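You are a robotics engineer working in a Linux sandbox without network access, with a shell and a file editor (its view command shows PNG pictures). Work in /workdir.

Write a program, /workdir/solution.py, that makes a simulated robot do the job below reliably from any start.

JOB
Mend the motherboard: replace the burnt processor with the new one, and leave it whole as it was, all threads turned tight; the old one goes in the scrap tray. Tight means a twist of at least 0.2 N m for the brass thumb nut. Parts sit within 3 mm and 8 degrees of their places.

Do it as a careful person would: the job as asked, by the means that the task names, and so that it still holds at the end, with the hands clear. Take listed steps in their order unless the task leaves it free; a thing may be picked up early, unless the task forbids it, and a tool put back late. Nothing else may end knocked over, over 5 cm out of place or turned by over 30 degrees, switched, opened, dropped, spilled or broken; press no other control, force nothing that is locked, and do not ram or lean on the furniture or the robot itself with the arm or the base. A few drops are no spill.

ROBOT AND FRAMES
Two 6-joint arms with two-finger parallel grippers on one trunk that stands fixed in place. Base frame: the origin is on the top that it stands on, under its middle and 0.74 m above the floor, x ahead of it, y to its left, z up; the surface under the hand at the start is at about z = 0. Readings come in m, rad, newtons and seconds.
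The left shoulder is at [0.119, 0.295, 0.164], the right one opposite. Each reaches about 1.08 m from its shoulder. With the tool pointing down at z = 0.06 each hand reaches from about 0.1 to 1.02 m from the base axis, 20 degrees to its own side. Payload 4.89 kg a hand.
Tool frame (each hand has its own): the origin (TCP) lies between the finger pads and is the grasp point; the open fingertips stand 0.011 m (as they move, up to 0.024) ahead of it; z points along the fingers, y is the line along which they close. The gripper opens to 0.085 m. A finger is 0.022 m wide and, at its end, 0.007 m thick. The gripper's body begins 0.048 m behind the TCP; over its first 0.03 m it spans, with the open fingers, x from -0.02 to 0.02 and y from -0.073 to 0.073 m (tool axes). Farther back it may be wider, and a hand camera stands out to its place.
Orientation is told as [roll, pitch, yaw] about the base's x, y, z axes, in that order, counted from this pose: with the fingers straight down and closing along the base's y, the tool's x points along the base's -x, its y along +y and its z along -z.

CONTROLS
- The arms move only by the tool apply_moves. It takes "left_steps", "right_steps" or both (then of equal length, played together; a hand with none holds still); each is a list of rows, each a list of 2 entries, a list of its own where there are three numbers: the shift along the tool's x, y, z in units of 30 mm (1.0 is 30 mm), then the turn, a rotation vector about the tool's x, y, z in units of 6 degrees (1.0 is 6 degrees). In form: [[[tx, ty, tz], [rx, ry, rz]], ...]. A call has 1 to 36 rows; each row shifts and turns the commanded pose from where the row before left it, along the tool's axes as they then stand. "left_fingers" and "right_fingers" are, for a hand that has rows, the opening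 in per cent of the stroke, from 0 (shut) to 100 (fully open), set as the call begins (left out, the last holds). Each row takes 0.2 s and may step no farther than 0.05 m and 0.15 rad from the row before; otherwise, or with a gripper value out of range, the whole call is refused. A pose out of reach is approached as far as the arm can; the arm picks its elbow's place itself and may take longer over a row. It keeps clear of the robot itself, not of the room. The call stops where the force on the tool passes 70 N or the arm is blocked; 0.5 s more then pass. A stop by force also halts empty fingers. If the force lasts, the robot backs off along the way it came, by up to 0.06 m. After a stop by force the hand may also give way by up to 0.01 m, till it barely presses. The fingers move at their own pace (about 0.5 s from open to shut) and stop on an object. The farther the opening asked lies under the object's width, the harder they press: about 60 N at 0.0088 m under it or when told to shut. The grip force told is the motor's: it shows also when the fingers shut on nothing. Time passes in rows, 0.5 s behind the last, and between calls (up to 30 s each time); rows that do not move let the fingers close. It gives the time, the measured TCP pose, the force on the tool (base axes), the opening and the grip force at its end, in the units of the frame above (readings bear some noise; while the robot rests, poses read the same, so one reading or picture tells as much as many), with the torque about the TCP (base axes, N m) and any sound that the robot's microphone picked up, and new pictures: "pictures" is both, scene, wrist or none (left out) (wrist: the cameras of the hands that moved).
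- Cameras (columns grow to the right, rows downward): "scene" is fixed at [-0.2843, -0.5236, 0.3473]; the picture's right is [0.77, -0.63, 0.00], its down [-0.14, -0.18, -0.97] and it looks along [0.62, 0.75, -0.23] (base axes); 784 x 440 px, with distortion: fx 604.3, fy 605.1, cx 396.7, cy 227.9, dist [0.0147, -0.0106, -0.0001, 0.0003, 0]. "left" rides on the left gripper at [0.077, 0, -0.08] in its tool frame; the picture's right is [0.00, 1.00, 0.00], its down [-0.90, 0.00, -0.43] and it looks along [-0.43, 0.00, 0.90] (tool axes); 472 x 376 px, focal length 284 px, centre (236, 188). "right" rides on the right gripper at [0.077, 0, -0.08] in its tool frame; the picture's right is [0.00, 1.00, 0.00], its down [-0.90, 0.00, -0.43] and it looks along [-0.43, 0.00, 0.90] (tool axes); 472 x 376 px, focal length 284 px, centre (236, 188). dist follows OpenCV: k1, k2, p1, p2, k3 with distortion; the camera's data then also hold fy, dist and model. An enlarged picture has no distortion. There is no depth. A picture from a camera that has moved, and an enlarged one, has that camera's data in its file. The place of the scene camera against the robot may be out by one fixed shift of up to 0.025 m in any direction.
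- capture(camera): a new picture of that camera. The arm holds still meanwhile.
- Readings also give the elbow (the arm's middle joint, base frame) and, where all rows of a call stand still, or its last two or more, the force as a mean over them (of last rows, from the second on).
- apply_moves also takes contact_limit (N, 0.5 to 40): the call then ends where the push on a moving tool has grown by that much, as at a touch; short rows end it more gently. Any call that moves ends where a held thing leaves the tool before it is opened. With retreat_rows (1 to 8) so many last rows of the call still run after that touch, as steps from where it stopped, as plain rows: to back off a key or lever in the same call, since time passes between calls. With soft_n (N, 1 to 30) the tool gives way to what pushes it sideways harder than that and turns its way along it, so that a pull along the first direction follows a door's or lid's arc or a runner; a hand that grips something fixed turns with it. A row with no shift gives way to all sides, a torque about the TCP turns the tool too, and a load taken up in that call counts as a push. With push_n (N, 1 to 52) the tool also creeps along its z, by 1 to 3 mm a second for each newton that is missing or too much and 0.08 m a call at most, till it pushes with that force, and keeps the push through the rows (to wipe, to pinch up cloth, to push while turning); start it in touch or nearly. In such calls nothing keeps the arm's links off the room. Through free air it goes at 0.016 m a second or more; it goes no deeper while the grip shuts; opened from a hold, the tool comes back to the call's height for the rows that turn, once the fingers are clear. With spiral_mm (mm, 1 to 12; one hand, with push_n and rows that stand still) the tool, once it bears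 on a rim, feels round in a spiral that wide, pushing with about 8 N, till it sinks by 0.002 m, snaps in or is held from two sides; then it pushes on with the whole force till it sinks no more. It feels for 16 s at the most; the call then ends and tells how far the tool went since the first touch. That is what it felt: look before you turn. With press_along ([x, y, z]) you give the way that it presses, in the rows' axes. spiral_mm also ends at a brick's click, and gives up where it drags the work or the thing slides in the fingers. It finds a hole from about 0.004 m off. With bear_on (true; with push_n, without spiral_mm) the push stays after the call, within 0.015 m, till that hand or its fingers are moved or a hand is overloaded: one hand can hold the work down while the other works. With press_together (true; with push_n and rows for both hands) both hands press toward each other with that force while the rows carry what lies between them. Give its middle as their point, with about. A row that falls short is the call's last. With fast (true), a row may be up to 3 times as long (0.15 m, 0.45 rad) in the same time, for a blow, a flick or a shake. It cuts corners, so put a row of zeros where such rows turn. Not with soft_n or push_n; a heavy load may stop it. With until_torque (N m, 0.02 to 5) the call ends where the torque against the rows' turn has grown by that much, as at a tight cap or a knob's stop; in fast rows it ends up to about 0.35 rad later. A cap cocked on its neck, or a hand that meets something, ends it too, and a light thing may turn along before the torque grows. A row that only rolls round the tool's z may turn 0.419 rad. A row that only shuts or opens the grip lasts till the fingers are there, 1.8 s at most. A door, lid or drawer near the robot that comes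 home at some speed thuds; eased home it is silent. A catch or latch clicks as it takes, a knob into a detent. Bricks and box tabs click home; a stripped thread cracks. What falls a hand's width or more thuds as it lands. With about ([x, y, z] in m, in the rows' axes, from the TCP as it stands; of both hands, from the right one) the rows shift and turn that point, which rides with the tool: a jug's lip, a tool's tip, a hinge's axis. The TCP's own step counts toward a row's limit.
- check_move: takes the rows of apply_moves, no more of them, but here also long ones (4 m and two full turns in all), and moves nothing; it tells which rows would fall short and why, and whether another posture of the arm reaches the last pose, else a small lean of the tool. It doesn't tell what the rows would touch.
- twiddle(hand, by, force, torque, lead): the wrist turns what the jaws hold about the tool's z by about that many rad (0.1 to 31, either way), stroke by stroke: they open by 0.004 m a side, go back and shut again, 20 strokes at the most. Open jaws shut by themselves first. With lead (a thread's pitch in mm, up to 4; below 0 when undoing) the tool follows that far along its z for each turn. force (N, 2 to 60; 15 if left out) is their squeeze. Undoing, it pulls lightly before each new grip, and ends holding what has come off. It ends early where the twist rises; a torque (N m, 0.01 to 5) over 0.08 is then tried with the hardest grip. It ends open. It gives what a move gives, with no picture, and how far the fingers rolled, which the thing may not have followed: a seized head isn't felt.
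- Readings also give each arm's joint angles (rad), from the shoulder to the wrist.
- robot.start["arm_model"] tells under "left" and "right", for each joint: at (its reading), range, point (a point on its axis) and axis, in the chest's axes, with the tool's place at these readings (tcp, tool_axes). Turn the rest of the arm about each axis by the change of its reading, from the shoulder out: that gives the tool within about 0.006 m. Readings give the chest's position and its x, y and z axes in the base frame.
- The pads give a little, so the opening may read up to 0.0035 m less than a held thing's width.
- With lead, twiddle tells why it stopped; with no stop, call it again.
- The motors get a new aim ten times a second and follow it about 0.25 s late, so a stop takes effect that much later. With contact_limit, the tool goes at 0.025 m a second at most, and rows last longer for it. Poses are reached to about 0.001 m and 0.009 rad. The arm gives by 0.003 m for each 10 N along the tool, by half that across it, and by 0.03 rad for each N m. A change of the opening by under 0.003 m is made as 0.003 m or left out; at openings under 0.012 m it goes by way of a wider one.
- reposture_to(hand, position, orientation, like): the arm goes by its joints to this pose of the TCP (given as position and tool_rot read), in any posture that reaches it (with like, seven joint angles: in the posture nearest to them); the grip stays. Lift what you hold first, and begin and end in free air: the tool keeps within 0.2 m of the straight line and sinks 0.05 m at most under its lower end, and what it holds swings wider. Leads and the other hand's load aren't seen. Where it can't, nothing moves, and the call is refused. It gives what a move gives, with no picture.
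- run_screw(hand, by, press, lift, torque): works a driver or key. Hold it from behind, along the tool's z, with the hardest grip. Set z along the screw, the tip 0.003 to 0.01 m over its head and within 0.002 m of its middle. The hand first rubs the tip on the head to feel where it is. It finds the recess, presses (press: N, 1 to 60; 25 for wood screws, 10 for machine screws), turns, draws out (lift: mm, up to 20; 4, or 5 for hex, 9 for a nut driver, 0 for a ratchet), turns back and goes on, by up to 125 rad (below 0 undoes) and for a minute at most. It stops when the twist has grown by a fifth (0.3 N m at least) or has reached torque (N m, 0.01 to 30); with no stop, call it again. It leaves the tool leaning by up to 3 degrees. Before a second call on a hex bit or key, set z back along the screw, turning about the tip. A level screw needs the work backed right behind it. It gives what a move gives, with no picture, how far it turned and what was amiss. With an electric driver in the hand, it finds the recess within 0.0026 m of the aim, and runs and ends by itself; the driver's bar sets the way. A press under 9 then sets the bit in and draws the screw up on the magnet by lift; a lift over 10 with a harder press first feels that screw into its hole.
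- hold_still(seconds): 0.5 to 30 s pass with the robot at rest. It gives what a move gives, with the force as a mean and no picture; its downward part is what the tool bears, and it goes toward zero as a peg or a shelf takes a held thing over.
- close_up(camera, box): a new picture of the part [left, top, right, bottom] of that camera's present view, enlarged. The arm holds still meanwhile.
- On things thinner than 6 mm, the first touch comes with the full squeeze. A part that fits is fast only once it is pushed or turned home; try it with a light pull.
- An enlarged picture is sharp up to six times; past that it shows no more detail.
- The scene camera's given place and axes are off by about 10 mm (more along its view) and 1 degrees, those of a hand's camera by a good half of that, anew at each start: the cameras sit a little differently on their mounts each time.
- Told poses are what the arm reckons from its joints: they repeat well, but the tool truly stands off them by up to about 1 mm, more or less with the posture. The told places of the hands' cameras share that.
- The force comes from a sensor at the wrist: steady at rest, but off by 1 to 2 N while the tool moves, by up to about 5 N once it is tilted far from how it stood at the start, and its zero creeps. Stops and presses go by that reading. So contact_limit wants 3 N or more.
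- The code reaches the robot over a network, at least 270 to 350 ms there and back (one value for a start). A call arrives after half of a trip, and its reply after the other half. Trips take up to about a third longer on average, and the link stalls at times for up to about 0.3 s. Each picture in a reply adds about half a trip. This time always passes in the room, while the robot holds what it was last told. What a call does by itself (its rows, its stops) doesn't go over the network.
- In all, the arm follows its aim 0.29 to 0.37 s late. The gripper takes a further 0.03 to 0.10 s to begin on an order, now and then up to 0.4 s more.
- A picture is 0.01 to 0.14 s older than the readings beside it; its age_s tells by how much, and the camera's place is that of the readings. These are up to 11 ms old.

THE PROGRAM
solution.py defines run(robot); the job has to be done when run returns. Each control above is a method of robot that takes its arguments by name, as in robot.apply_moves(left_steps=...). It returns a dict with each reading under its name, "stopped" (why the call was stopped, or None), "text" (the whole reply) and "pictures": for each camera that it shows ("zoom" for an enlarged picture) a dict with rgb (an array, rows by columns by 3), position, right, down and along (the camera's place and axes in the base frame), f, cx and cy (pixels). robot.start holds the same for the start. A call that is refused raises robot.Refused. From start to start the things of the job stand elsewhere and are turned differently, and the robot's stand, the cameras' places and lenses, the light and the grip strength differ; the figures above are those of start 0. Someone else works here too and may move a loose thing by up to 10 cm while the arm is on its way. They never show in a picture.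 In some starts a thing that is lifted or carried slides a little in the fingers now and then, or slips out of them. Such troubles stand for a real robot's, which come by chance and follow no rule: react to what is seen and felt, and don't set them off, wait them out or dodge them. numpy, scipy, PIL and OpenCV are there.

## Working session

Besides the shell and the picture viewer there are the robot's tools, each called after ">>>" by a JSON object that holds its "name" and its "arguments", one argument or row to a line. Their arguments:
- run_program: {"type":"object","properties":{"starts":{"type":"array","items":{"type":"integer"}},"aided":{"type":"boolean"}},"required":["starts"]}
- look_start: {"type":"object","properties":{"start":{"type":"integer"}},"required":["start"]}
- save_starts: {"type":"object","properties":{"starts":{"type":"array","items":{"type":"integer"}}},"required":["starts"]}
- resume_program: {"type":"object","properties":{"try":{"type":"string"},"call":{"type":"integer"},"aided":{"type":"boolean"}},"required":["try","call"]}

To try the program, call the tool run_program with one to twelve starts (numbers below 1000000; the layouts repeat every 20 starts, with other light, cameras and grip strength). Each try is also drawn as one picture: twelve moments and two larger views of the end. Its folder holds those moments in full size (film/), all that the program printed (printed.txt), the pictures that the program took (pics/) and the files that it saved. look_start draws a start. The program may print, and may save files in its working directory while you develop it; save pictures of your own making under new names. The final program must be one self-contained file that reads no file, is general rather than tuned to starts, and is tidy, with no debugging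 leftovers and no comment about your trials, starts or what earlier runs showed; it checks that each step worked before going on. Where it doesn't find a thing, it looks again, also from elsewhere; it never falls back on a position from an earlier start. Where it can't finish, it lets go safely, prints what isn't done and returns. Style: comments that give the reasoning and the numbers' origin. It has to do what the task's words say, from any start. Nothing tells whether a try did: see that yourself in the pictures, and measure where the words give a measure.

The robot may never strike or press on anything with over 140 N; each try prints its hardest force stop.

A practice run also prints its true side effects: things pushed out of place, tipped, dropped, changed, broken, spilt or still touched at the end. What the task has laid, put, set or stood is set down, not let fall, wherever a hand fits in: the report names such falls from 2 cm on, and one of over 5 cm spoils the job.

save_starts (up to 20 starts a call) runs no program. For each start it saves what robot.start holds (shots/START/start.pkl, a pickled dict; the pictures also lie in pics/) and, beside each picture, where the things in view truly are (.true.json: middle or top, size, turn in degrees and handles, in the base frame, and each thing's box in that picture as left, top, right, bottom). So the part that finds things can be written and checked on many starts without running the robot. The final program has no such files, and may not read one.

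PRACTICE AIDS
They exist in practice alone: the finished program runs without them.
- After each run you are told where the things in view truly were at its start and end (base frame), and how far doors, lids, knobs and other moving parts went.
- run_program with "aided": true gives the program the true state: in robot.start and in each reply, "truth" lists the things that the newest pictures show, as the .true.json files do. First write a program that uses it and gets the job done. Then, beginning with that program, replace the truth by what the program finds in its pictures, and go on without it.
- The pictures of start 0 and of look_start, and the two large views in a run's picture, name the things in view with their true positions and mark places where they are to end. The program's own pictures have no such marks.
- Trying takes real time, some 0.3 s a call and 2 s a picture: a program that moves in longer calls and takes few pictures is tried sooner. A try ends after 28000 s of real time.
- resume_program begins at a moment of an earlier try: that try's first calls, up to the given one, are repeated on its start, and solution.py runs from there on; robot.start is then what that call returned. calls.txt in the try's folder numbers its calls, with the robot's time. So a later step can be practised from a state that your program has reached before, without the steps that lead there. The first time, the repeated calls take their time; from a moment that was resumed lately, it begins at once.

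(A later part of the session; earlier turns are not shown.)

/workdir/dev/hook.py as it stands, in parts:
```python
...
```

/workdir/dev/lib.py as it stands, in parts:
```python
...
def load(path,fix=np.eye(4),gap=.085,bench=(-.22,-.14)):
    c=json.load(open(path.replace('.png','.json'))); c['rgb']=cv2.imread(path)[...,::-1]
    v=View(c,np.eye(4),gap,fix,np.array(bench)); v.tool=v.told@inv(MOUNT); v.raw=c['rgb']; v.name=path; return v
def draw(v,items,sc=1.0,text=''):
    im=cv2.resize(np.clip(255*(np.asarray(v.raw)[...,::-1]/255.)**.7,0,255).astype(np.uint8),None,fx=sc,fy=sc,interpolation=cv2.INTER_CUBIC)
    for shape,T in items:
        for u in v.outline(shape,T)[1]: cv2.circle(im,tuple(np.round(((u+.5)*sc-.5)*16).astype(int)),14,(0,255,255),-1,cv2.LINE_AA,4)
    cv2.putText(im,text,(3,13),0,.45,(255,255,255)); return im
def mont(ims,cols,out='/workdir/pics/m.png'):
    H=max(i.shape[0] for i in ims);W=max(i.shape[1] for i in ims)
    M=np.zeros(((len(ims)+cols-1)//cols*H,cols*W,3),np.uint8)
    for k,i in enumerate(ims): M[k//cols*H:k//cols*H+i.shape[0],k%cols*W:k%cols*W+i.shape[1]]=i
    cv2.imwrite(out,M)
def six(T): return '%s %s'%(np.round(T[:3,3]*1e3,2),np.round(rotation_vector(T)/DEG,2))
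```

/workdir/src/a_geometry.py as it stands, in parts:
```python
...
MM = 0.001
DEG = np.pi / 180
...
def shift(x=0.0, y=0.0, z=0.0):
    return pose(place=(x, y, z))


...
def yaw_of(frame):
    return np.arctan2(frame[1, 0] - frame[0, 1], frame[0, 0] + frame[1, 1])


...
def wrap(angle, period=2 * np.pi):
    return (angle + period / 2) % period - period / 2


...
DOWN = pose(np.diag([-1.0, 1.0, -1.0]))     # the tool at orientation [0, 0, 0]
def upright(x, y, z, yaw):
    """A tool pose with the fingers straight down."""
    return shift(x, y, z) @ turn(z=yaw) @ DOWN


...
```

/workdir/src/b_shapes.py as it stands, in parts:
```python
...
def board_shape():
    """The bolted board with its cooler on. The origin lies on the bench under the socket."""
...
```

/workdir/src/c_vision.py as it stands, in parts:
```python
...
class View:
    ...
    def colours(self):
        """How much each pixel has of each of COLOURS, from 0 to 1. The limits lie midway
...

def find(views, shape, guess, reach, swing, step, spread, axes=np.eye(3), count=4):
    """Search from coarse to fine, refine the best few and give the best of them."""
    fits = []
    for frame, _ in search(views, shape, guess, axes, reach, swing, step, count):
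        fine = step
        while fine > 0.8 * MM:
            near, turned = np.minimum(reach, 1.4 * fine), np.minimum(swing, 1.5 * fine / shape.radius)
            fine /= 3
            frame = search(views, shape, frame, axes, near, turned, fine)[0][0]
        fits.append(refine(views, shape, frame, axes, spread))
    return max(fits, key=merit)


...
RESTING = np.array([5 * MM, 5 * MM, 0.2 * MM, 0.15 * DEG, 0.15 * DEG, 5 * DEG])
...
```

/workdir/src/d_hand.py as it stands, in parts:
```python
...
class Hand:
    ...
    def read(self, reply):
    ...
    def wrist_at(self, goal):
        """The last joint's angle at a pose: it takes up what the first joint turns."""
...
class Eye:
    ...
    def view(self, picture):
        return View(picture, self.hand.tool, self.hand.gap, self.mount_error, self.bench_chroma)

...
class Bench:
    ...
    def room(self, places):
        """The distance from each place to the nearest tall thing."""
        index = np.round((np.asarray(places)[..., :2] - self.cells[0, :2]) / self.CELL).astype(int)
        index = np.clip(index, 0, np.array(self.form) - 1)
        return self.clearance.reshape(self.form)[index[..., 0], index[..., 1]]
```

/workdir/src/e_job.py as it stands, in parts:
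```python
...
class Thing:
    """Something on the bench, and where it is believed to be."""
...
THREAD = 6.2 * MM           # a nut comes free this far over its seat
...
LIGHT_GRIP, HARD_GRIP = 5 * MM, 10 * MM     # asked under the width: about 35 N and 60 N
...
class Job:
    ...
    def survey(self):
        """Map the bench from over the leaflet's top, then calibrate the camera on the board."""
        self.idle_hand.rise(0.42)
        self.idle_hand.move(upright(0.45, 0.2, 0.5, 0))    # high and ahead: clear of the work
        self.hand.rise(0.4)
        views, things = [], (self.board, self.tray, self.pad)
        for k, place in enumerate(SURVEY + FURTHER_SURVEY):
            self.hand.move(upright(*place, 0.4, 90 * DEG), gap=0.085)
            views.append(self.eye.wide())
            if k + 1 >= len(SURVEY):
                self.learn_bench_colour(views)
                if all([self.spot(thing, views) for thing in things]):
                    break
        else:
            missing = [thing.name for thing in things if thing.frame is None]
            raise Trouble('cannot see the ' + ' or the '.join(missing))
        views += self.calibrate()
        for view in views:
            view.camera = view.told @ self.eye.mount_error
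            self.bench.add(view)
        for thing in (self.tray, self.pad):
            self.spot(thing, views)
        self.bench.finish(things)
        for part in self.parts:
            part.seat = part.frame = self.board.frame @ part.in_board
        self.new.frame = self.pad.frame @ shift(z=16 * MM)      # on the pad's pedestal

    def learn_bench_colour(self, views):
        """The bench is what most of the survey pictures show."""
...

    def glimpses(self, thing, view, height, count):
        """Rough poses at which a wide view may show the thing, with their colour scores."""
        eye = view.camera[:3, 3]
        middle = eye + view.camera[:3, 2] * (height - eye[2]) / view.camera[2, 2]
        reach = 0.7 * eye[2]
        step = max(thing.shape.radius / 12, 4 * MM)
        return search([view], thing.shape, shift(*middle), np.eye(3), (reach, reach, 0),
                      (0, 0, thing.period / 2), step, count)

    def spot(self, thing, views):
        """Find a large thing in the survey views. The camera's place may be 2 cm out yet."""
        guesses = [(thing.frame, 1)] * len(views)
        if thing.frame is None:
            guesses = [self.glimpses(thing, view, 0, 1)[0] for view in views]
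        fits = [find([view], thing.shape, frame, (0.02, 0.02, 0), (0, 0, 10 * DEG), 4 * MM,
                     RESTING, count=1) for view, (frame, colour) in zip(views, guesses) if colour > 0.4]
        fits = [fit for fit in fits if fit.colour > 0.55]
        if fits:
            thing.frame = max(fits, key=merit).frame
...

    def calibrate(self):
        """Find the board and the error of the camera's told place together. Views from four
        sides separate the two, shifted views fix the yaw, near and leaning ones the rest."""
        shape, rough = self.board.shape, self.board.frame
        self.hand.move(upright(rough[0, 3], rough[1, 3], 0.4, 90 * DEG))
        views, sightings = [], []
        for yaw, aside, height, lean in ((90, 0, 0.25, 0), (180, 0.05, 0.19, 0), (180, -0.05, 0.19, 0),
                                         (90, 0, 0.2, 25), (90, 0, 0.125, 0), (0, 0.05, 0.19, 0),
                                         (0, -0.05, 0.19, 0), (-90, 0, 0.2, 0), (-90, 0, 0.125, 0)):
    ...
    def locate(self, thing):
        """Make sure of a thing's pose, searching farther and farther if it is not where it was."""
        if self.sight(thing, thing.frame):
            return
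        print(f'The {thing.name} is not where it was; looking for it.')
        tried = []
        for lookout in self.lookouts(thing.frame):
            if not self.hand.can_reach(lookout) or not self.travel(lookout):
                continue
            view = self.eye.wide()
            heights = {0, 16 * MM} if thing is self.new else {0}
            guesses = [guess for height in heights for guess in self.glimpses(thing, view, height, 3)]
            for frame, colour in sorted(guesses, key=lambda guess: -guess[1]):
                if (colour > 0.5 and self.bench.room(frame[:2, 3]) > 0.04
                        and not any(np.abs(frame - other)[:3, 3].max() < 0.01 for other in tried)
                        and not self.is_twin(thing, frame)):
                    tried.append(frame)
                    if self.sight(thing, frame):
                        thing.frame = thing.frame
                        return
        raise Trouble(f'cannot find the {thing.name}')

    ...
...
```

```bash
            hover = self.raised(grasp)
            self.travel(hover, part.opening)
            hand.move(shift(z=0.03) @ grasp)
            if (hand.move(grasp, step=5 * MM, contact_limit=5)
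                    and self.close_on(part, HARD_GRIP if part is self.fan else LIGHT_GRIP)
                    and self.note_grip(part, part.frame[2, 3])):
                # Slowly at first: the fan's sleeves let go with a jerk, at up to 40 N.
                hand.move(shift(z=0.03) @ grasp, step=5 * MM)
                hand.move(hover)
                return
            hand.release(part.opening)
            hand.rise(hover[2, 3])
        raise Trouble(f'cannot grip the {part.name}')

    def check_grip(self, part):
        """Look at the held part, which may have slid or swung between the pads.
        Gives its pose, or None if it cannot be made out."""
        tool = self.hand.tool
        expected, axes, shape = tool @ part.grip, tool[:3, :3], part.gripped_shape
        view = self.eye.close(shape, expected, 8 * MM)
        expected = view.tool @ part.grip
        fit = refine([view], shape, expected, axes, HELD)
        slid = find([view], shape, expected, (15 * MM, 0, 15 * MM), (0, 24 * DEG, 0), 1.5 * MM, HELD,
                    axes, count=6)
        if merit(slid) > merit(fit) + 0.03:
            fit = slid
        if fit.met < 0.5:
            return None
        part.grip = inv(view.tool) @ fit.frame
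        return fit.frame

    def tool_for(self, part, frame):
        """The tool pose that puts the held part at frame. A nut's own turn does not matter."""
        return frame @ inv(part.grip)

    def lower(self, part, frame, clear):
        """Bring the held part down from clear above frame till it bears, and look where it is."""
        hand, goal = self.hand, self.tool_for(part, frame)
        hand.move(shift(z=clear + 3 * MM) @ goal, step=0.02)
        hand.move(shift(z=clear) @ goal)
        hand.settle(shift(z=clear) @ goal)
        # The arm gives 0.3 mm a newton and stops 0.3 s late: 2 mm rows overshoot by under 10 N.
        hand.move(shift(z=-1.2 * MM) @ goal, step=2 * MM, contact_limit=5)

    def let_go(self, part):
        part.frame = self.hand.tool @ part.grip
        part.frame = shift(*part.frame[:3, 3]) @ turn(z=yaw_of(part.frame))
        self.hand.release(part.opening)
        self.hand.move(shift(z=0.02) @ self.hand.tool, step=0.01)
        self.hand.rise(self.safe_height(self.hand.tool[:2, 3]))

    def set_down(self, part, frame):
        """Carry the held part to a level place and stand it there."""
        above = self.raised(self.tool_for(part, frame))
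        self.travel(shift(z=-0.02) @ above)
        self.check_grip(part)
        self.lower(part, frame, 5 * MM)
        self.let_go(part)
        part.frame[2, 3] = frame[2, 3]

    def free_place(self, part):
        """The nearest bare place to the board that has room for a part and the fingers."""
        def radius(thing):
            return max(thing.shape.radius, thing.opening / 2 + 0.02)

        cells = self.bench.cells
        taken = np.any([self.bench.under(thing.shape, thing.frame, 0.015)
                        for thing in (self.board, self.tray, self.pad)], axis=0)
        usable = self.bench.distance_from(taken) > radius(part)
        for other in self.parts:
            if other is not part:
                usable &= (np.linalg.norm(cells[:, :2] - other.frame[:2, 3], axis=1)
                           > radius(part) + radius(other) + 0.01)
        from_board = np.linalg.norm(cells[:, :2] - self.board.frame[:2, 3], axis=1)
        usable &= self.bench.bare & (self.bench.clearance > ROOM) & self.within_reach(cells)
        usable &= from_board > 0.19         # the camera, low beside the hand, must clear the studs
        while usable.any():
            place = cells[np.argmin(np.where(usable, from_board, np.inf))]
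            frame = shift(*place[:2], self.board.frame[2, 3]) @ turn(z=yaw_of(self.hand.tool @ part.grip))
            tool = self.tool_for(part, frame)
            if self.hand.can_reach(self.raised(tool), tool):
                return frame
            usable &= np.linalg.norm(cells - place, axis=1) > 0.04
        raise Trouble(f'no room to put the {part.name} down')

    def persist(self, part, attempt):
        """Repeat an attempt with a part till it has worked; a dropped part is picked up again."""
        for _ in range(6):
            try:
                if attempt():
                    return
            except Dropped:
                print(f'The {part.name} has slipped out of the fingers.')
                part.frame = shift(*(self.hand.tool @ part.grip)[:2, 3], 0)
                self.hand.rise(self.safe_height(self.hand.tool[:2, 3]))
        raise Trouble(f'the {part.name} does not get to its place')

    # ------------------------------------------------------------------------ taking apart

    def take_off(self, part):
        def attempt():
            if part in self.nuts and distance(part.frame, part.seat) < 4 * MM:
                self.unscrew(part)
            else:
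                self.pick(part)
            self.set_down(part, self.free_place(part))
            return self.sight(part, part.frame)

        self.persist(part, attempt)

    def over_nut(self, nut, height):
        """The tool, turned as it is now, at the grip of a nut that is so high over its seat."""
        x, y, z = nut.seat[:3, 3]
        return upright(x, y, z + height + nut.tips + tip_lead(nut.width), yaw_of(self.hand.tool @ DOWN))

    def reach_round(self, nut, height):
        """Bring the open fingers down round a nut on its stud."""
        hand = self.hand
        x, y = nut.seat[:2, 3]
        self.travel(upright(x, y, 0.14, 90 * DEG), nut.opening)
        hand.move(self.over_nut(nut, height + 0.02))
        if not hand.move(self.over_nut(nut, height), step=5 * MM, contact_limit=5):
            raise Trouble(f'something is in the way of the {nut.name}')

    def regrip(self, nut, height, wrist, squeeze):
        """Let go of a nut, turn the wrist to that angle and grip the nut again."""
        hand = self.hand
        hand.release(nut.opening)
        hand.roll(wrist - hand.wrist)
        hand.settle(self.over_nut(nut, height))
        free = hand.force[2]
        if not self.close_on(nut, squeeze):
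            raise Trouble(f'the {nut.name} is not on its stud')
        return free

    def unscrew(self, nut):
        """Turn a nut up in strokes of the wrist's whole range till it can be lifted off."""
        hand, stroke = self.hand, 2 * WRIST_RANGE
        climb = stroke / (2 * np.pi) * PITCH
        height = nut.frame[2, 3] - nut.seat[2, 3]
        self.reach_round(nut, height)
        for k in range(14):
            free = self.regrip(nut, height, WRIST_RANGE, LIGHT_GRIP if k else HARD_GRIP)
            hand.roll(-stroke, -climb)
            height = min(height + climb, THREAD + 0.5 * MM)
            if height < THREAD - 0.5 * MM:
                continue
            # A nut that the thread still holds pulls back with about 7 N when raised by 3 mm.
            hand.play([[[0, 0, -0.1], [0, 0, 0]], STILL, STILL])
            if hand.force[2] > free - 3.5:
                break
            hand.move(self.over_nut(nut, height))
        else:
            raise Trouble(f'the {nut.name} does not come off')
        hand.move(self.over_nut(nut, height))
        self.regrip(nut, THREAD, hand.wrist + wrap(yaw_of(hand.tool @ DOWN) - 90 * DEG) % (2 * np.pi), LIGHT_GRIP)
        nut.frame = shift(z=THREAD) @ nut.seat
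        if not self.note_grip(nut, nut.frame[2, 3]):
            raise Trouble(f'cannot make out the {nut.name}')
        hand.move(self.over_nut(nut, nut.entry + 5 * MM), step=5 * MM)

    def places_in_tray(self):
        """Poses for the burnt processor in the tray, the middle first. Off the middle the fingers
        (41 mm to either side at the rim's height) still clear the walls, 62 and 52 mm out."""
        for lean, (along_grip, across), quarter in product(
                (0, 12, -12, 20, -20), [(0, 0), *product((-1, 1), repeat=2)], range(4)):
            inner = (62, 52) if quarter % 2 == 0 else (52, 62)
            yield (self.tray.frame @ turn(z=quarter * np.pi / 2)
                   @ shift(along_grip * (inner[0] - 44) * MM, across * (inner[1] - 28) * MM,
                           (4 + 20 * np.sin(abs(lean) * DEG)) * MM) @ turn(x=lean * DEG))

    def scrap(self):
        old, hand = self.old, self.hand

        def in_tray():
            x, y, _ = apply(inv(self.tray.frame), old.frame[:3, 3])
            return abs(x) < 45 * MM and abs(y) < 35 * MM

        def attempt():
            self.pick(old)
            self.locate(self.tray)
            for frame in self.places_in_tray():
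                tool = self.tool_for(old, frame)
                if abs(hand.wrist_at(tool) - hand.wrist) < 2.4 and hand.can_reach(self.raised(tool), tool):
                    break
            else:
                raise Trouble('cannot reach the scrap tray')
            self.set_down(old, frame)
            old.frame[2, 3] = self.tray.frame[2, 3] + 4 * MM
            self.locate(self.tray)
            return self.sight(old, old.frame) and in_tray()

        self.persist(old, attempt)

    # ------------------------------------------------------------------------ putting together

    def offer(self, part, target):
        """Bring the held part into its guides or onto its studs. True once it is down at target."""
        hand = self.hand
        clear = part.entry - (target[2, 3] - part.seat[2, 3]) + 2 * MM
        self.travel(shift(z=clear + 8 * MM) @ self.tool_for(part, target))
        for _ in range(4):
            if self.check_grip(part) is None:
                return False
            self.lower(part, target, clear)
            now = self.check_grip(part)
            if now is not None and now[2, 3] - target[2, 3] > clear - 6 * MM:
                hand.play([STILL] * 2, push_n=6, spiral_mm=3)       # it bears on a rim: feel round
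                now = self.check_grip(part)
            if part is self.fan and now is not None and distance(now, target) < 2 * MM:
                now = self.push_home(part)
            if now is not None and now[2, 3] - target[2, 3] < 1.3 * MM and distance(now, target) < 2.5 * MM:
                return True
            hand.move(shift(z=clear + 8 * MM) @ self.tool_for(part, target), step=5 * MM)
        return False

    def push_home(self, part):
        """A push fit takes up to 45 N."""
        for force in (25, 40, 52):
            self.hand.play([STILL] * 8, push_n=force)
            now = self.check_grip(part)
            if now is not None and now[2, 3] - part.seat[2, 3] < 0.8 * MM:
                break
        return now

    def put_on(self, part):
        def attempt():
            self.pick(part)
            target = part.seat
            if not part.period:     # a nut slides down the stud as far as the thread's start
                target = shift(z=THREAD) @ part.seat
            if not self.offer(part, target):
                self.set_down(part, self.free_place(part))
                return False
            if not part.period:
                part.frame = target
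                self.hand.release(part.opening)
                return True
            self.let_go(part)
            return self.sight(part, part.seat) and distance(part.frame, part.seat) < 2 * MM

        self.persist(part, attempt)

    def nut_height(self, nut, guess):
        """How high a nut on its stud is over its seat, seen from the side by the camera."""
        frame = shift(z=guess) @ nut.seat
        view = self.eye.close(nut.shape, frame, 6 * MM)
        spread = np.array([0.15 * MM, 0.15 * MM, 5 * MM, 0.3 * DEG, 0.3 * DEG, 0.1 * DEG])
        fit = find([view], nut.shape, frame, (0, 0, 8 * MM), (0, 0, 0), 0.5 * MM, spread)
        return fit.frame[2, 3] - nut.seat[2, 3] if fit.met > 0.4 else guess

    def screw_on(self, nut):
        """Run a nut down to just over the bar. Tightened alone, it would tip the bar up."""
        hand, height = self.hand, THREAD
        self.put_on(nut)
        for _ in range(14):
            height = self.nut_height(nut, height)
            if height < 0.6 * MM:
                break
            stroke = min(2 * WRIST_RANGE, (height - 0.3 * MM) / PITCH * 2 * np.pi)
            drop = stroke / (2 * np.pi) * PITCH
            self.regrip(nut, height, -WRIST_RANGE, LIGHT_GRIP)
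            hand.play([[[0, 0, 1 * MM / 0.03], [0, 0, 0]]])         # 3 N, so that the thread catches
            hand.roll(stroke, drop, until_torque=0.15)
            hand.release(nut.opening)
            height -= drop
        else:
            raise Trouble(f'the {nut.name} does not run down its thread')
        nut.frame = shift(z=height) @ nut.seat
        hand.rise(0.14)

    def tighten(self):
        """Each nut loads the other through the bar, so the first is gone over again."""
        hand = self.hand
        for nut in (*self.nuts, self.nuts[0]):
            self.reach_round(nut, 0)
            hand.settle(self.over_nut(nut, 0))
            for _ in range(3):
                hand.read(self.robot.twiddle(hand=hand.side, by=2 * np.pi, force=30, torque=TIGHT,
                                             lead=PITCH / MM))
                if 'torque asked for' in hand.reply['text']:
                    break
            else:
                raise Trouble(f'the {nut.name} does not come tight')
            hand.release(nut.opening)
            hand.rise(0.14)

    def withdraw(self):
        """Put down what is held and take the hand away."""
        hand = self.hand
        try:
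            if hand.load:
                self.set_down(hand.load, self.free_place(hand.load))
        except (Trouble, Dropped):
            pass
        if not hand.load:
            hand.rise(0.2)
            hand.rise(0.32, gap=0.085)


def run(robot):
    job = Job(robot)
    steps = job.steps()
    try:
        while steps:
            _, function, *arguments = steps[0]
            function(*arguments)
            steps.pop(0)
        print('The motherboard is mended.')
    except (Trouble, robot.Refused) as reason:
        print(f'Stopped: {reason}. Not done: ' + '; '.join(step[0] for step in steps) + '.')
    job.withdraw()
E
cat > dev/hook.py <<'E'


# ======== development hook
import time as _time, traceback as _tb, builtins as _b
np.set_printoptions(precision=2, suppress=True, linewidth=200)
_log = open('log.txt', 'w'); _J = {}
def _say(*a):
    _log.write('%6.1f ' % _J.get('clock', 0) + ' '.join(map(str, a)) + '\n'); _log.flush()
def print(*a): _say('PRINT', *a); _b.print(int(_J.get('clock', 0)), *[str(x)[:110] for x in a])
def _six(T): return '%s%s' % (np.round(T[:3, 3] * 1e3, 1), np.round(rotation_vector(T) / DEG, 1))
class _Robot:
    def __init__(s, r): s.r = r; s.start = r.start; s.Refused = r.Refused; s.n = 0
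    def __getattr__(s, name):
        def call(**kw):
            rep = getattr(s.r, name)(**kw); s.n += 1
            if name == 'check_move':
                if 'every row' not in rep['text']: _say('   check:', rep['text'][:130].replace('\n', ' '))
                return rep
            _J['clock'] = rep.get('clock', 0)
            if rep.get('pictures'): _J['truth'] = rep.get('truth'); _J['pic'] = s.n
            extra = [l for l in rep['text'].split('\n') if not l.startswith(('clock', 'left_', 'right_', 'chest', 'head pan')) and 'joints allow' not in l]
            opts = {k: (round(v, 1) if isinstance(v, float) else v) for k, v in kw.items() if 'steps' not in k and k not in ('camera', 'hand')}
            _say('   #%d' % s.n, name[:5], len(kw.get('right_steps', [])) or '', opts or '', np.array(rep['right_position']) * 1e3, np.round(np.degrees(rep['right_tool_rot']), 1), 'F', rep['right_wrist_force'], 'Mz', rep['right_moment'][2], 'gap %.1f' % (rep['right_finger_gap'] * 1e3), rep['right_grasp_force'], '>> ' + ' / '.join(extra)[:200] if extra else '')
            return rep
        return call
def _truth(name):
    key = {'burnt processor': 'burnt', 'new processor': 'new', 'scrap tray': 'tray'}.get(name, name.split()[-1])
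    return ' '.join('%s y%s t%s' % (np.round(np.array(t['centre']) * 1e3).astype(int), t['yaw'], t.get('tilt')) for t in (_J.get('truth') or []) if key in t['name'] and 'centre' in t)
_find = find
def find(views, shape, guess, *a, **k):
    t = _time.process_time(); fit = _find(views, shape, guess, *a, **k)
    _say('      find pic', _J.get('pic'), _six(fit.frame), 'col %.2f met %.2f t %.1f' % (fit.colour, fit.met, _time.process_time() - t))
    return fit
def _wrap(name):
    f = getattr(Job, name)
    def g(self, *a, **k):
        th = a[0] if a and isinstance(a[0], Thing) else None
        if name not in ('check_grip', 'note_grip', 'sight', 'nut_height'): _say(name.upper(), th.name if th else '')
        before = getattr(th, 'grip', None)
        r = f(self, *a, **k)
        if name == 'sight': _say('  SIGHT', th.name, r, _six(th.frame), 'T', _truth(th.name))
        if name == 'note_grip' and r: _say('  GRIP', th.name, _six(self.hand.tool @ th.grip), 'in tool', np.round(th.grip[:3, 3] * 1e3, 1), 'T', _truth(th.name))
        if name == 'check_grip': _say('  HELD', th.name, None if r is None else 'change ' + _six(inv(before) @ th.grip) + ' middle ' + _six(r @ shift(*th.shape.middle)), 'T', _truth(th.name))
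        if name == 'nut_height': _say('  NUT %.2f' % (r * 1e3), 'T', _truth(th.name))
        if name == 'free_place': _say('  PLACE', _six(r))
        if name == 'calibrate': _say('  CAL', _six(self.eye.mount_error), _six(self.board.frame)); np.savez('cal.npz', e=self.eye.mount_error, b=self.board.frame, c=self.eye.bench_chroma)
        if name == 'survey': cv2.imwrite('map.png', np.dstack([self.bench.bare.reshape(self.bench.form) * 255, np.clip(self.bench.clearance.reshape(self.bench.form) * 1000, 0, 255), (self.bench.clearance.reshape(self.bench.form) == 0) * 255]).astype(np.uint8))
        return r
    setattr(Job, name, g)
for _n in _WRAPPED if '_WRAPPED' in dir() else 'survey calibrate sight locate pick note_grip check_grip set_down free_place take_off unscrew scrap offer push_home put_on nut_height screw_on tighten withdraw'.split():
    if hasattr(Job, _n): _wrap(_n)
_run = run
def run(robot):
    try: _run(_Robot(robot))
    except Exception: _say(_tb.format_exc()); _b.print(_tb.format_exc()[-600:])
E
cat > dev/build.sh <<'E'
#!/bin/bash
# build.sh [final]
cd /workdir; cat src/[a-z]_*.py > solution.py; [ "$1" = final ] || cat dev/hook.py >> solution.py; python3 -c "import ast;ast.parse(open('solution.py').read())" && wc -l solution.py
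E
chmod +x dev/build.sh; dev/build.sh
sed -i 's/v.outline(shape,T)\[1\]/v.outline(shape,T)[1]/' dev/lib.py
cat > dev/t6.py <<'E'
exec(open('dev/lib.py').read()); exec(open('src/d_hand.py').read()); exec(open('src/e_job.py').read())
class F: pass
for s in (0,2,4,5,7,9,10,12,16,17):
    vs=[load(f) for f in sorted(glob.glob('runs/012_start%d/pics/*.png'%s))[3:10]]
    j=Job.__new__(Job); j.eye=F(); j.eye.bench_chroma=None; j.learn_bench_colour(vs[:3]); t=time.time(); o=[]
    for th in (Thing('b',board_shape(),2*np.pi),Thing('t',tray_shape(),np.pi),Thing('p',pad_shape(),np.pi/2)):
        ok=j.spot(th,vs[:3]); o.append('%s %s %.0f'%(th.name,np.round(th.frame[:2,3]*1e3),yaw_of(th.frame)/DEG) if ok else th.name+' NONE')
        if th.name=='b' and ok: o.append(str([round(float(find([v],th.shape,th.frame,(.03,.03,.021),(0,0,4*DEG),3*MM,LOOSE,count=2).met),2) for v in vs[3:]]))
    print(s,*o,'t %.0f'%(time.time()-t),flush=True)
E
python3 dev/t6.py
```

```text
1502 solution.py
0 b [171. 155.] 0 [0.76, 0.87, 0.85, 0.85] t [ 252. -111.] 90 p [108. -67.] 35 t 20
2 b [175. -54.] -0 [0.85, 0.87, 0.88, 0.84] t [ 242. -237.] 80 p [  37. -203.] 31 t 20
4 b [174.  42.] 0 [0.84, 0.86, 0.91, 0.87] t [ 258. -228.] 90 p [  71. -129.] 9 t 19
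5 b [168. -52.] -1 [0.8, 0.81, 0.84, 0.81] t [ 252. -322.] 90 p [  20. -190.] 14 t 19
7 b [164. -52.] 0 [0.81, 0.82, 0.86, 0.84] t [ 247. -319.] 90 p [   7. -202.] -35 t 19
9 b NONE t [ 254. -117.] 90 p [124.   2.] 18 t 17
10 b [160.  47.] 0 [0.83, 0.85, 0.91, 0.86] t [ 246. -222.] -90 p [  49. -127.] 33 t 19
12 b [165.  53.] -0 [0.78, 0.79, 0.82, 0.8] t [ 251. -219.] 89 p [  64. -112.] -9 t 20
16 b [158.  97.] 1 [0.89, 0.91, 0.96, 0.91] t [ 244. -175.] -90 p [  26. -113.] -27 t 20
17 b NONE t [ 254. -117.] 90 p [108.   3.] 19 t 17
```

```bash
cd /workdir; wc -l src/*; cat > dev/t7.py <<'E'
exec(open('dev/lib.py').read()); exec(open('src/d_hand.py').read()); exec(open('src/e_job.py').read())
class F: pass
ims=[]
for s in (9,17,4):
    vs=[load(f) for f in sorted(glob.glob('runs/012_start%d/pics/*.png'%s))[3:6]]
    j=Job.__new__(Job); j.eye=F(); j.eye.bench_chroma=None; j.learn_bench_colour(vs[:3]); th=Thing('b',board_shape(),2*np.pi)
    for v in vs:
        f,c=j.glimpses(th,v,0,1)[0]; fit=find([v], th.shape, f, (0.02, 0.02, 0), (0, 0, 10 * DEG), 4 * MM,RESTING, count=1)
        print(s,six(f),round(c,2),six(fit.frame),round(fit.colour,2),round(fit.met,2)); ims.append(draw(v,[(th.shape,fit.frame)]))
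mont(ims,3)
E
python3 dev/t7.py
```

```text
   98 src/a_geometry.py
  251 src/b_shapes.py
  250 src/c_vision.py
  207 src/d_hand.py
  641 src/e_job.py
 1447 total
9 [ 688.07 -642.64    0.  ] [ -0.    -0.   -93.11] 0.33 [ 693.12 -643.45    0.  ] [ -0.     0.   -97.17] 0.14 0.11
9 [174.57 142.9    0.  ] [ 0.    0.   -7.16] 0.33 [167.93 146.14  -0.01] [-0.05  0.07  0.17] 0.81 0.66
9 [167.49 155.37   0.  ] [0. 0. 0.] 0.33 [170.22 150.51  -0.18] [-0.16 -0.09 -0.05] 0.94 0.65
17 [ 692.47 -641.72    0.  ] [  -0.     -0.   -100.27] 0.31 [ 693.37 -645.94    0.  ] [   0.      0.01 -111.55] 0.21 0.11
17 [164.94 154.62   0.  ] [0. 0. 0.] 0.31 [167.7  151.49   0.02] [ 0.09  0.04 -0.12] 0.87 0.69
17 [169.71 155.05   0.  ] [0. 0. 0.] 0.39 [168.96 151.54  -0.09] [ 0.06 -0.08  0.22] 0.96 0.76
4 [ 766.18 -457.16    0.  ] [  -0.     -0.   -100.27] 0.24 [ 769.06 -447.91    0.  ] [  0.     0.   -90.21] 0.15 0.24
4 [178.54  43.11   0.  ] [0. 0. 0.] 0.23 [173.3   39.14  -0.09] [-0.1   0.03  0.24] 0.77 0.74
4 [170.85  44.18   0.  ] [0. 0. 0.] 0.49 [174.    41.88  -0.22] [-0.11 -0.05  0.05] 0.86 0.78
```

View /workdir/pics/m.png

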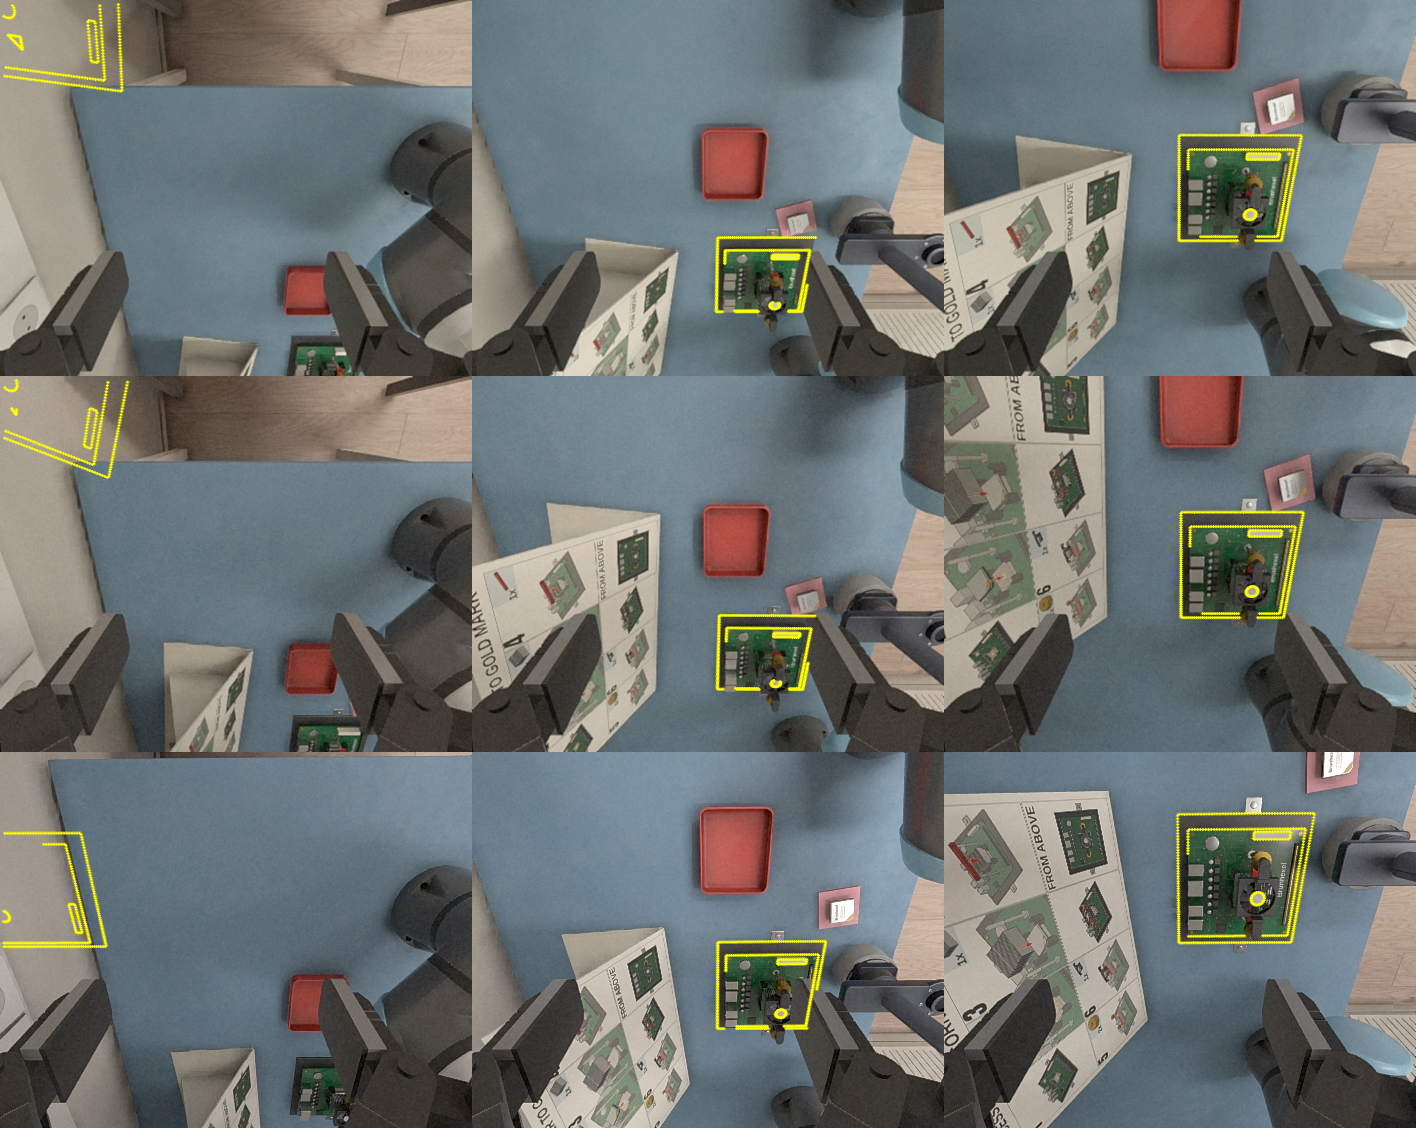

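```bash
cd /workdir; python3 - <<'E'
s=open('src/c_vision.py').read()
s=s.replace('''def find(views, shape, guess, reach, swing, step, spread, axes=np.eye(3), count=4):
    """Search from coarse to fine, refine the best few and give the best of them."""''','''def find_all(views, shape, guess, reach, swing, step, spread, axes=np.eye(3), count=4):
    """Search from coarse to fine and refine the best few poses."""''').replace('''    return max(fits, key=merit)
''','''    return fits


def find(*arguments, **options):
    return max(find_all(*arguments, **options), key=merit)
''')
open('src/c_vision.py','w').write(s)
s=open('src/e_job.py').read()
a=s.index("    def glimpses("); b=s.index("    def calibrate(")
s=s[:a]+'''    def glimpses(self, thing, view, height, count):
        """The fits anywhere in a wide view that have the thing's colours."""
        eye = view.camera[:3, 3]
        middle = eye + view.camera[:3, 2] * (height - eye[2]) / view.camera[2, 2]
        reach = 0.7 * eye[2]
        fits = find_all([view], thing.shape, shift(*middle), (reach, reach, 0), (0, 0, thing.period / 2),
                        max(thing.shape.radius / 12, 4 * MM), RESTING, count=count)
        return [fit for fit in fits if fit.colour > 0.55]

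    def spot(self, thing, views):
        """Find a large thing in the survey views."""
        if thing.frame is None:
            fits = [fit for view in views for fit in self.glimpses(thing, view, 0, 2) if fit.met > 0.4]
            if fits:
                thing.frame = max(fits, key=merit).frame
        return thing.frame is not None

'''+s[b:]
s=s.replace('''        for thing in (self.tray, self.pad):
            self.spot(thing, views)
''','''        for thing in (self.tray, self.pad):         # once more, with the camera's true place
            thing.frame = find(views[:k + 1], thing.shape, thing.frame, (0.024, 0.024, 0),
                               (0, 0, 5 * DEG), 4 * MM, RESTING, count=1).frame
''')
s=s.replace('''            for frame, colour in sorted(guesses, key=lambda guess: -guess[1]):
                if (colour > 0.5 and self.bench.room(frame[:2, 3]) > 0.04''','''            for frame, _, _ in sorted(guesses, key=merit, reverse=True):
                if (self.bench.room(frame[:2, 3]) > 0.04''').replace("                        thing.frame = thing.frame\n","")
s=s.replace('''        self.regrip(nut, THREAD, hand.wrist + wrap(yaw_of(hand.tool @ DOWN) - 90 * DEG) % (2 * np.pi), LIGHT_GRIP)
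''','''        self.regrip(nut, THREAD, hand.wrist_at(upright(*hand.tool[:3, 3], 90 * DEG)), LIGHT_GRIP)
''')
open('src/e_job.py','w').write(s)
E
dev/build.sh; cat > dev/lg.sh <<'E'
#!/bin/bash
# lg.sh rundir [from to]: the log without single calls
f=$(ls -d /workdir/runs/$1*/ | head -1); grep -v '^ *[0-9.]* *#\|find pic\|check:' $f/log.txt | awk -v a=${2:-0} -v b=${3:-99999} '($1+0>=a && $1+0<=b)' | sed 's/  */ /g; s/\[ /[/g' | cut -c1-${W:-190}
E
chmod +x dev/lg.sh
```

```text
1502 solution.py
```

>>> {"name": "run_program", "arguments": {
  "starts": [4],
  "aided": true
}}

```text
start 4: the program ran to its end; ended at 10 s after 5 calls; force stops 0; side effects: none; picture: runs/013_start4/film.png
truly, at the start (base frame, m): new processor middle [0.063, -0.121, 0.019], turned -81.0 degrees; heat sink middle [0.165, 0.05, 0.044], turned -90.0 degrees; clamp bar middle [0.165, 0.05, 0.06], turned -90.0 degrees; brass thumb nut middle [0.165, 0.1, 0.073], turned -90.0 degrees; brass thumb nut middle [0.165, 0.0, 0.073], turned -90.0 degrees; cooling fan middle [0.165, 0.05, 0.083], turned -90.0 degrees; scrap tray inside top [0.25, -0.22, 0.004], turned -90.0 degrees; cooler leaflet middle [0.454, 0.13, 0.133], turned -86.0 degrees
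truly, at the end (base frame, m): new processor middle [0.063, -0.121, 0.019], turned -81.0 degrees; heat sink middle [0.165, 0.05, 0.044], turned -90.0 degrees; clamp bar middle [0.165, 0.05, 0.06], turned -90.0 degrees; brass thumb nut middle [0.165, 0.1, 0.073], turned -90.0 degrees; brass thumb nut middle [0.165, 0.0, 0.073], turned -90.0 degrees; cooling fan middle [0.165, 0.05, 0.083], turned -90.0 degrees; scrap tray inside top [0.25, -0.22, 0.004], turned -90.0 degrees; cooler leaflet middle [0.454, 0.13, 0.133], turned -86.0 degrees
n wide
    reply = self.robot.capture(camera=self.hand.side)
  File "solution.py", line 1470, in call
    _say('   #%d' % s.n, name[:5], len(kw.get('right_steps', [])) or '', opts or '', np.array(rep['right_position']) * 1e3, np.round(np.degrees(rep['right_tool_rot']), 1), 'F', rep['right_wrist_force'], 'Mz', rep['right_moment'][2], 'gap %.1f' % (rep['right_finger_gap'] * 1e3), rep['right_grasp_force'], '>> ' + ' / '.join(extra)[:200] if extra else '')
                                                                                              ~~~^^^^^^^^^^^^^^^^^^
KeyError: 'right_position'
```

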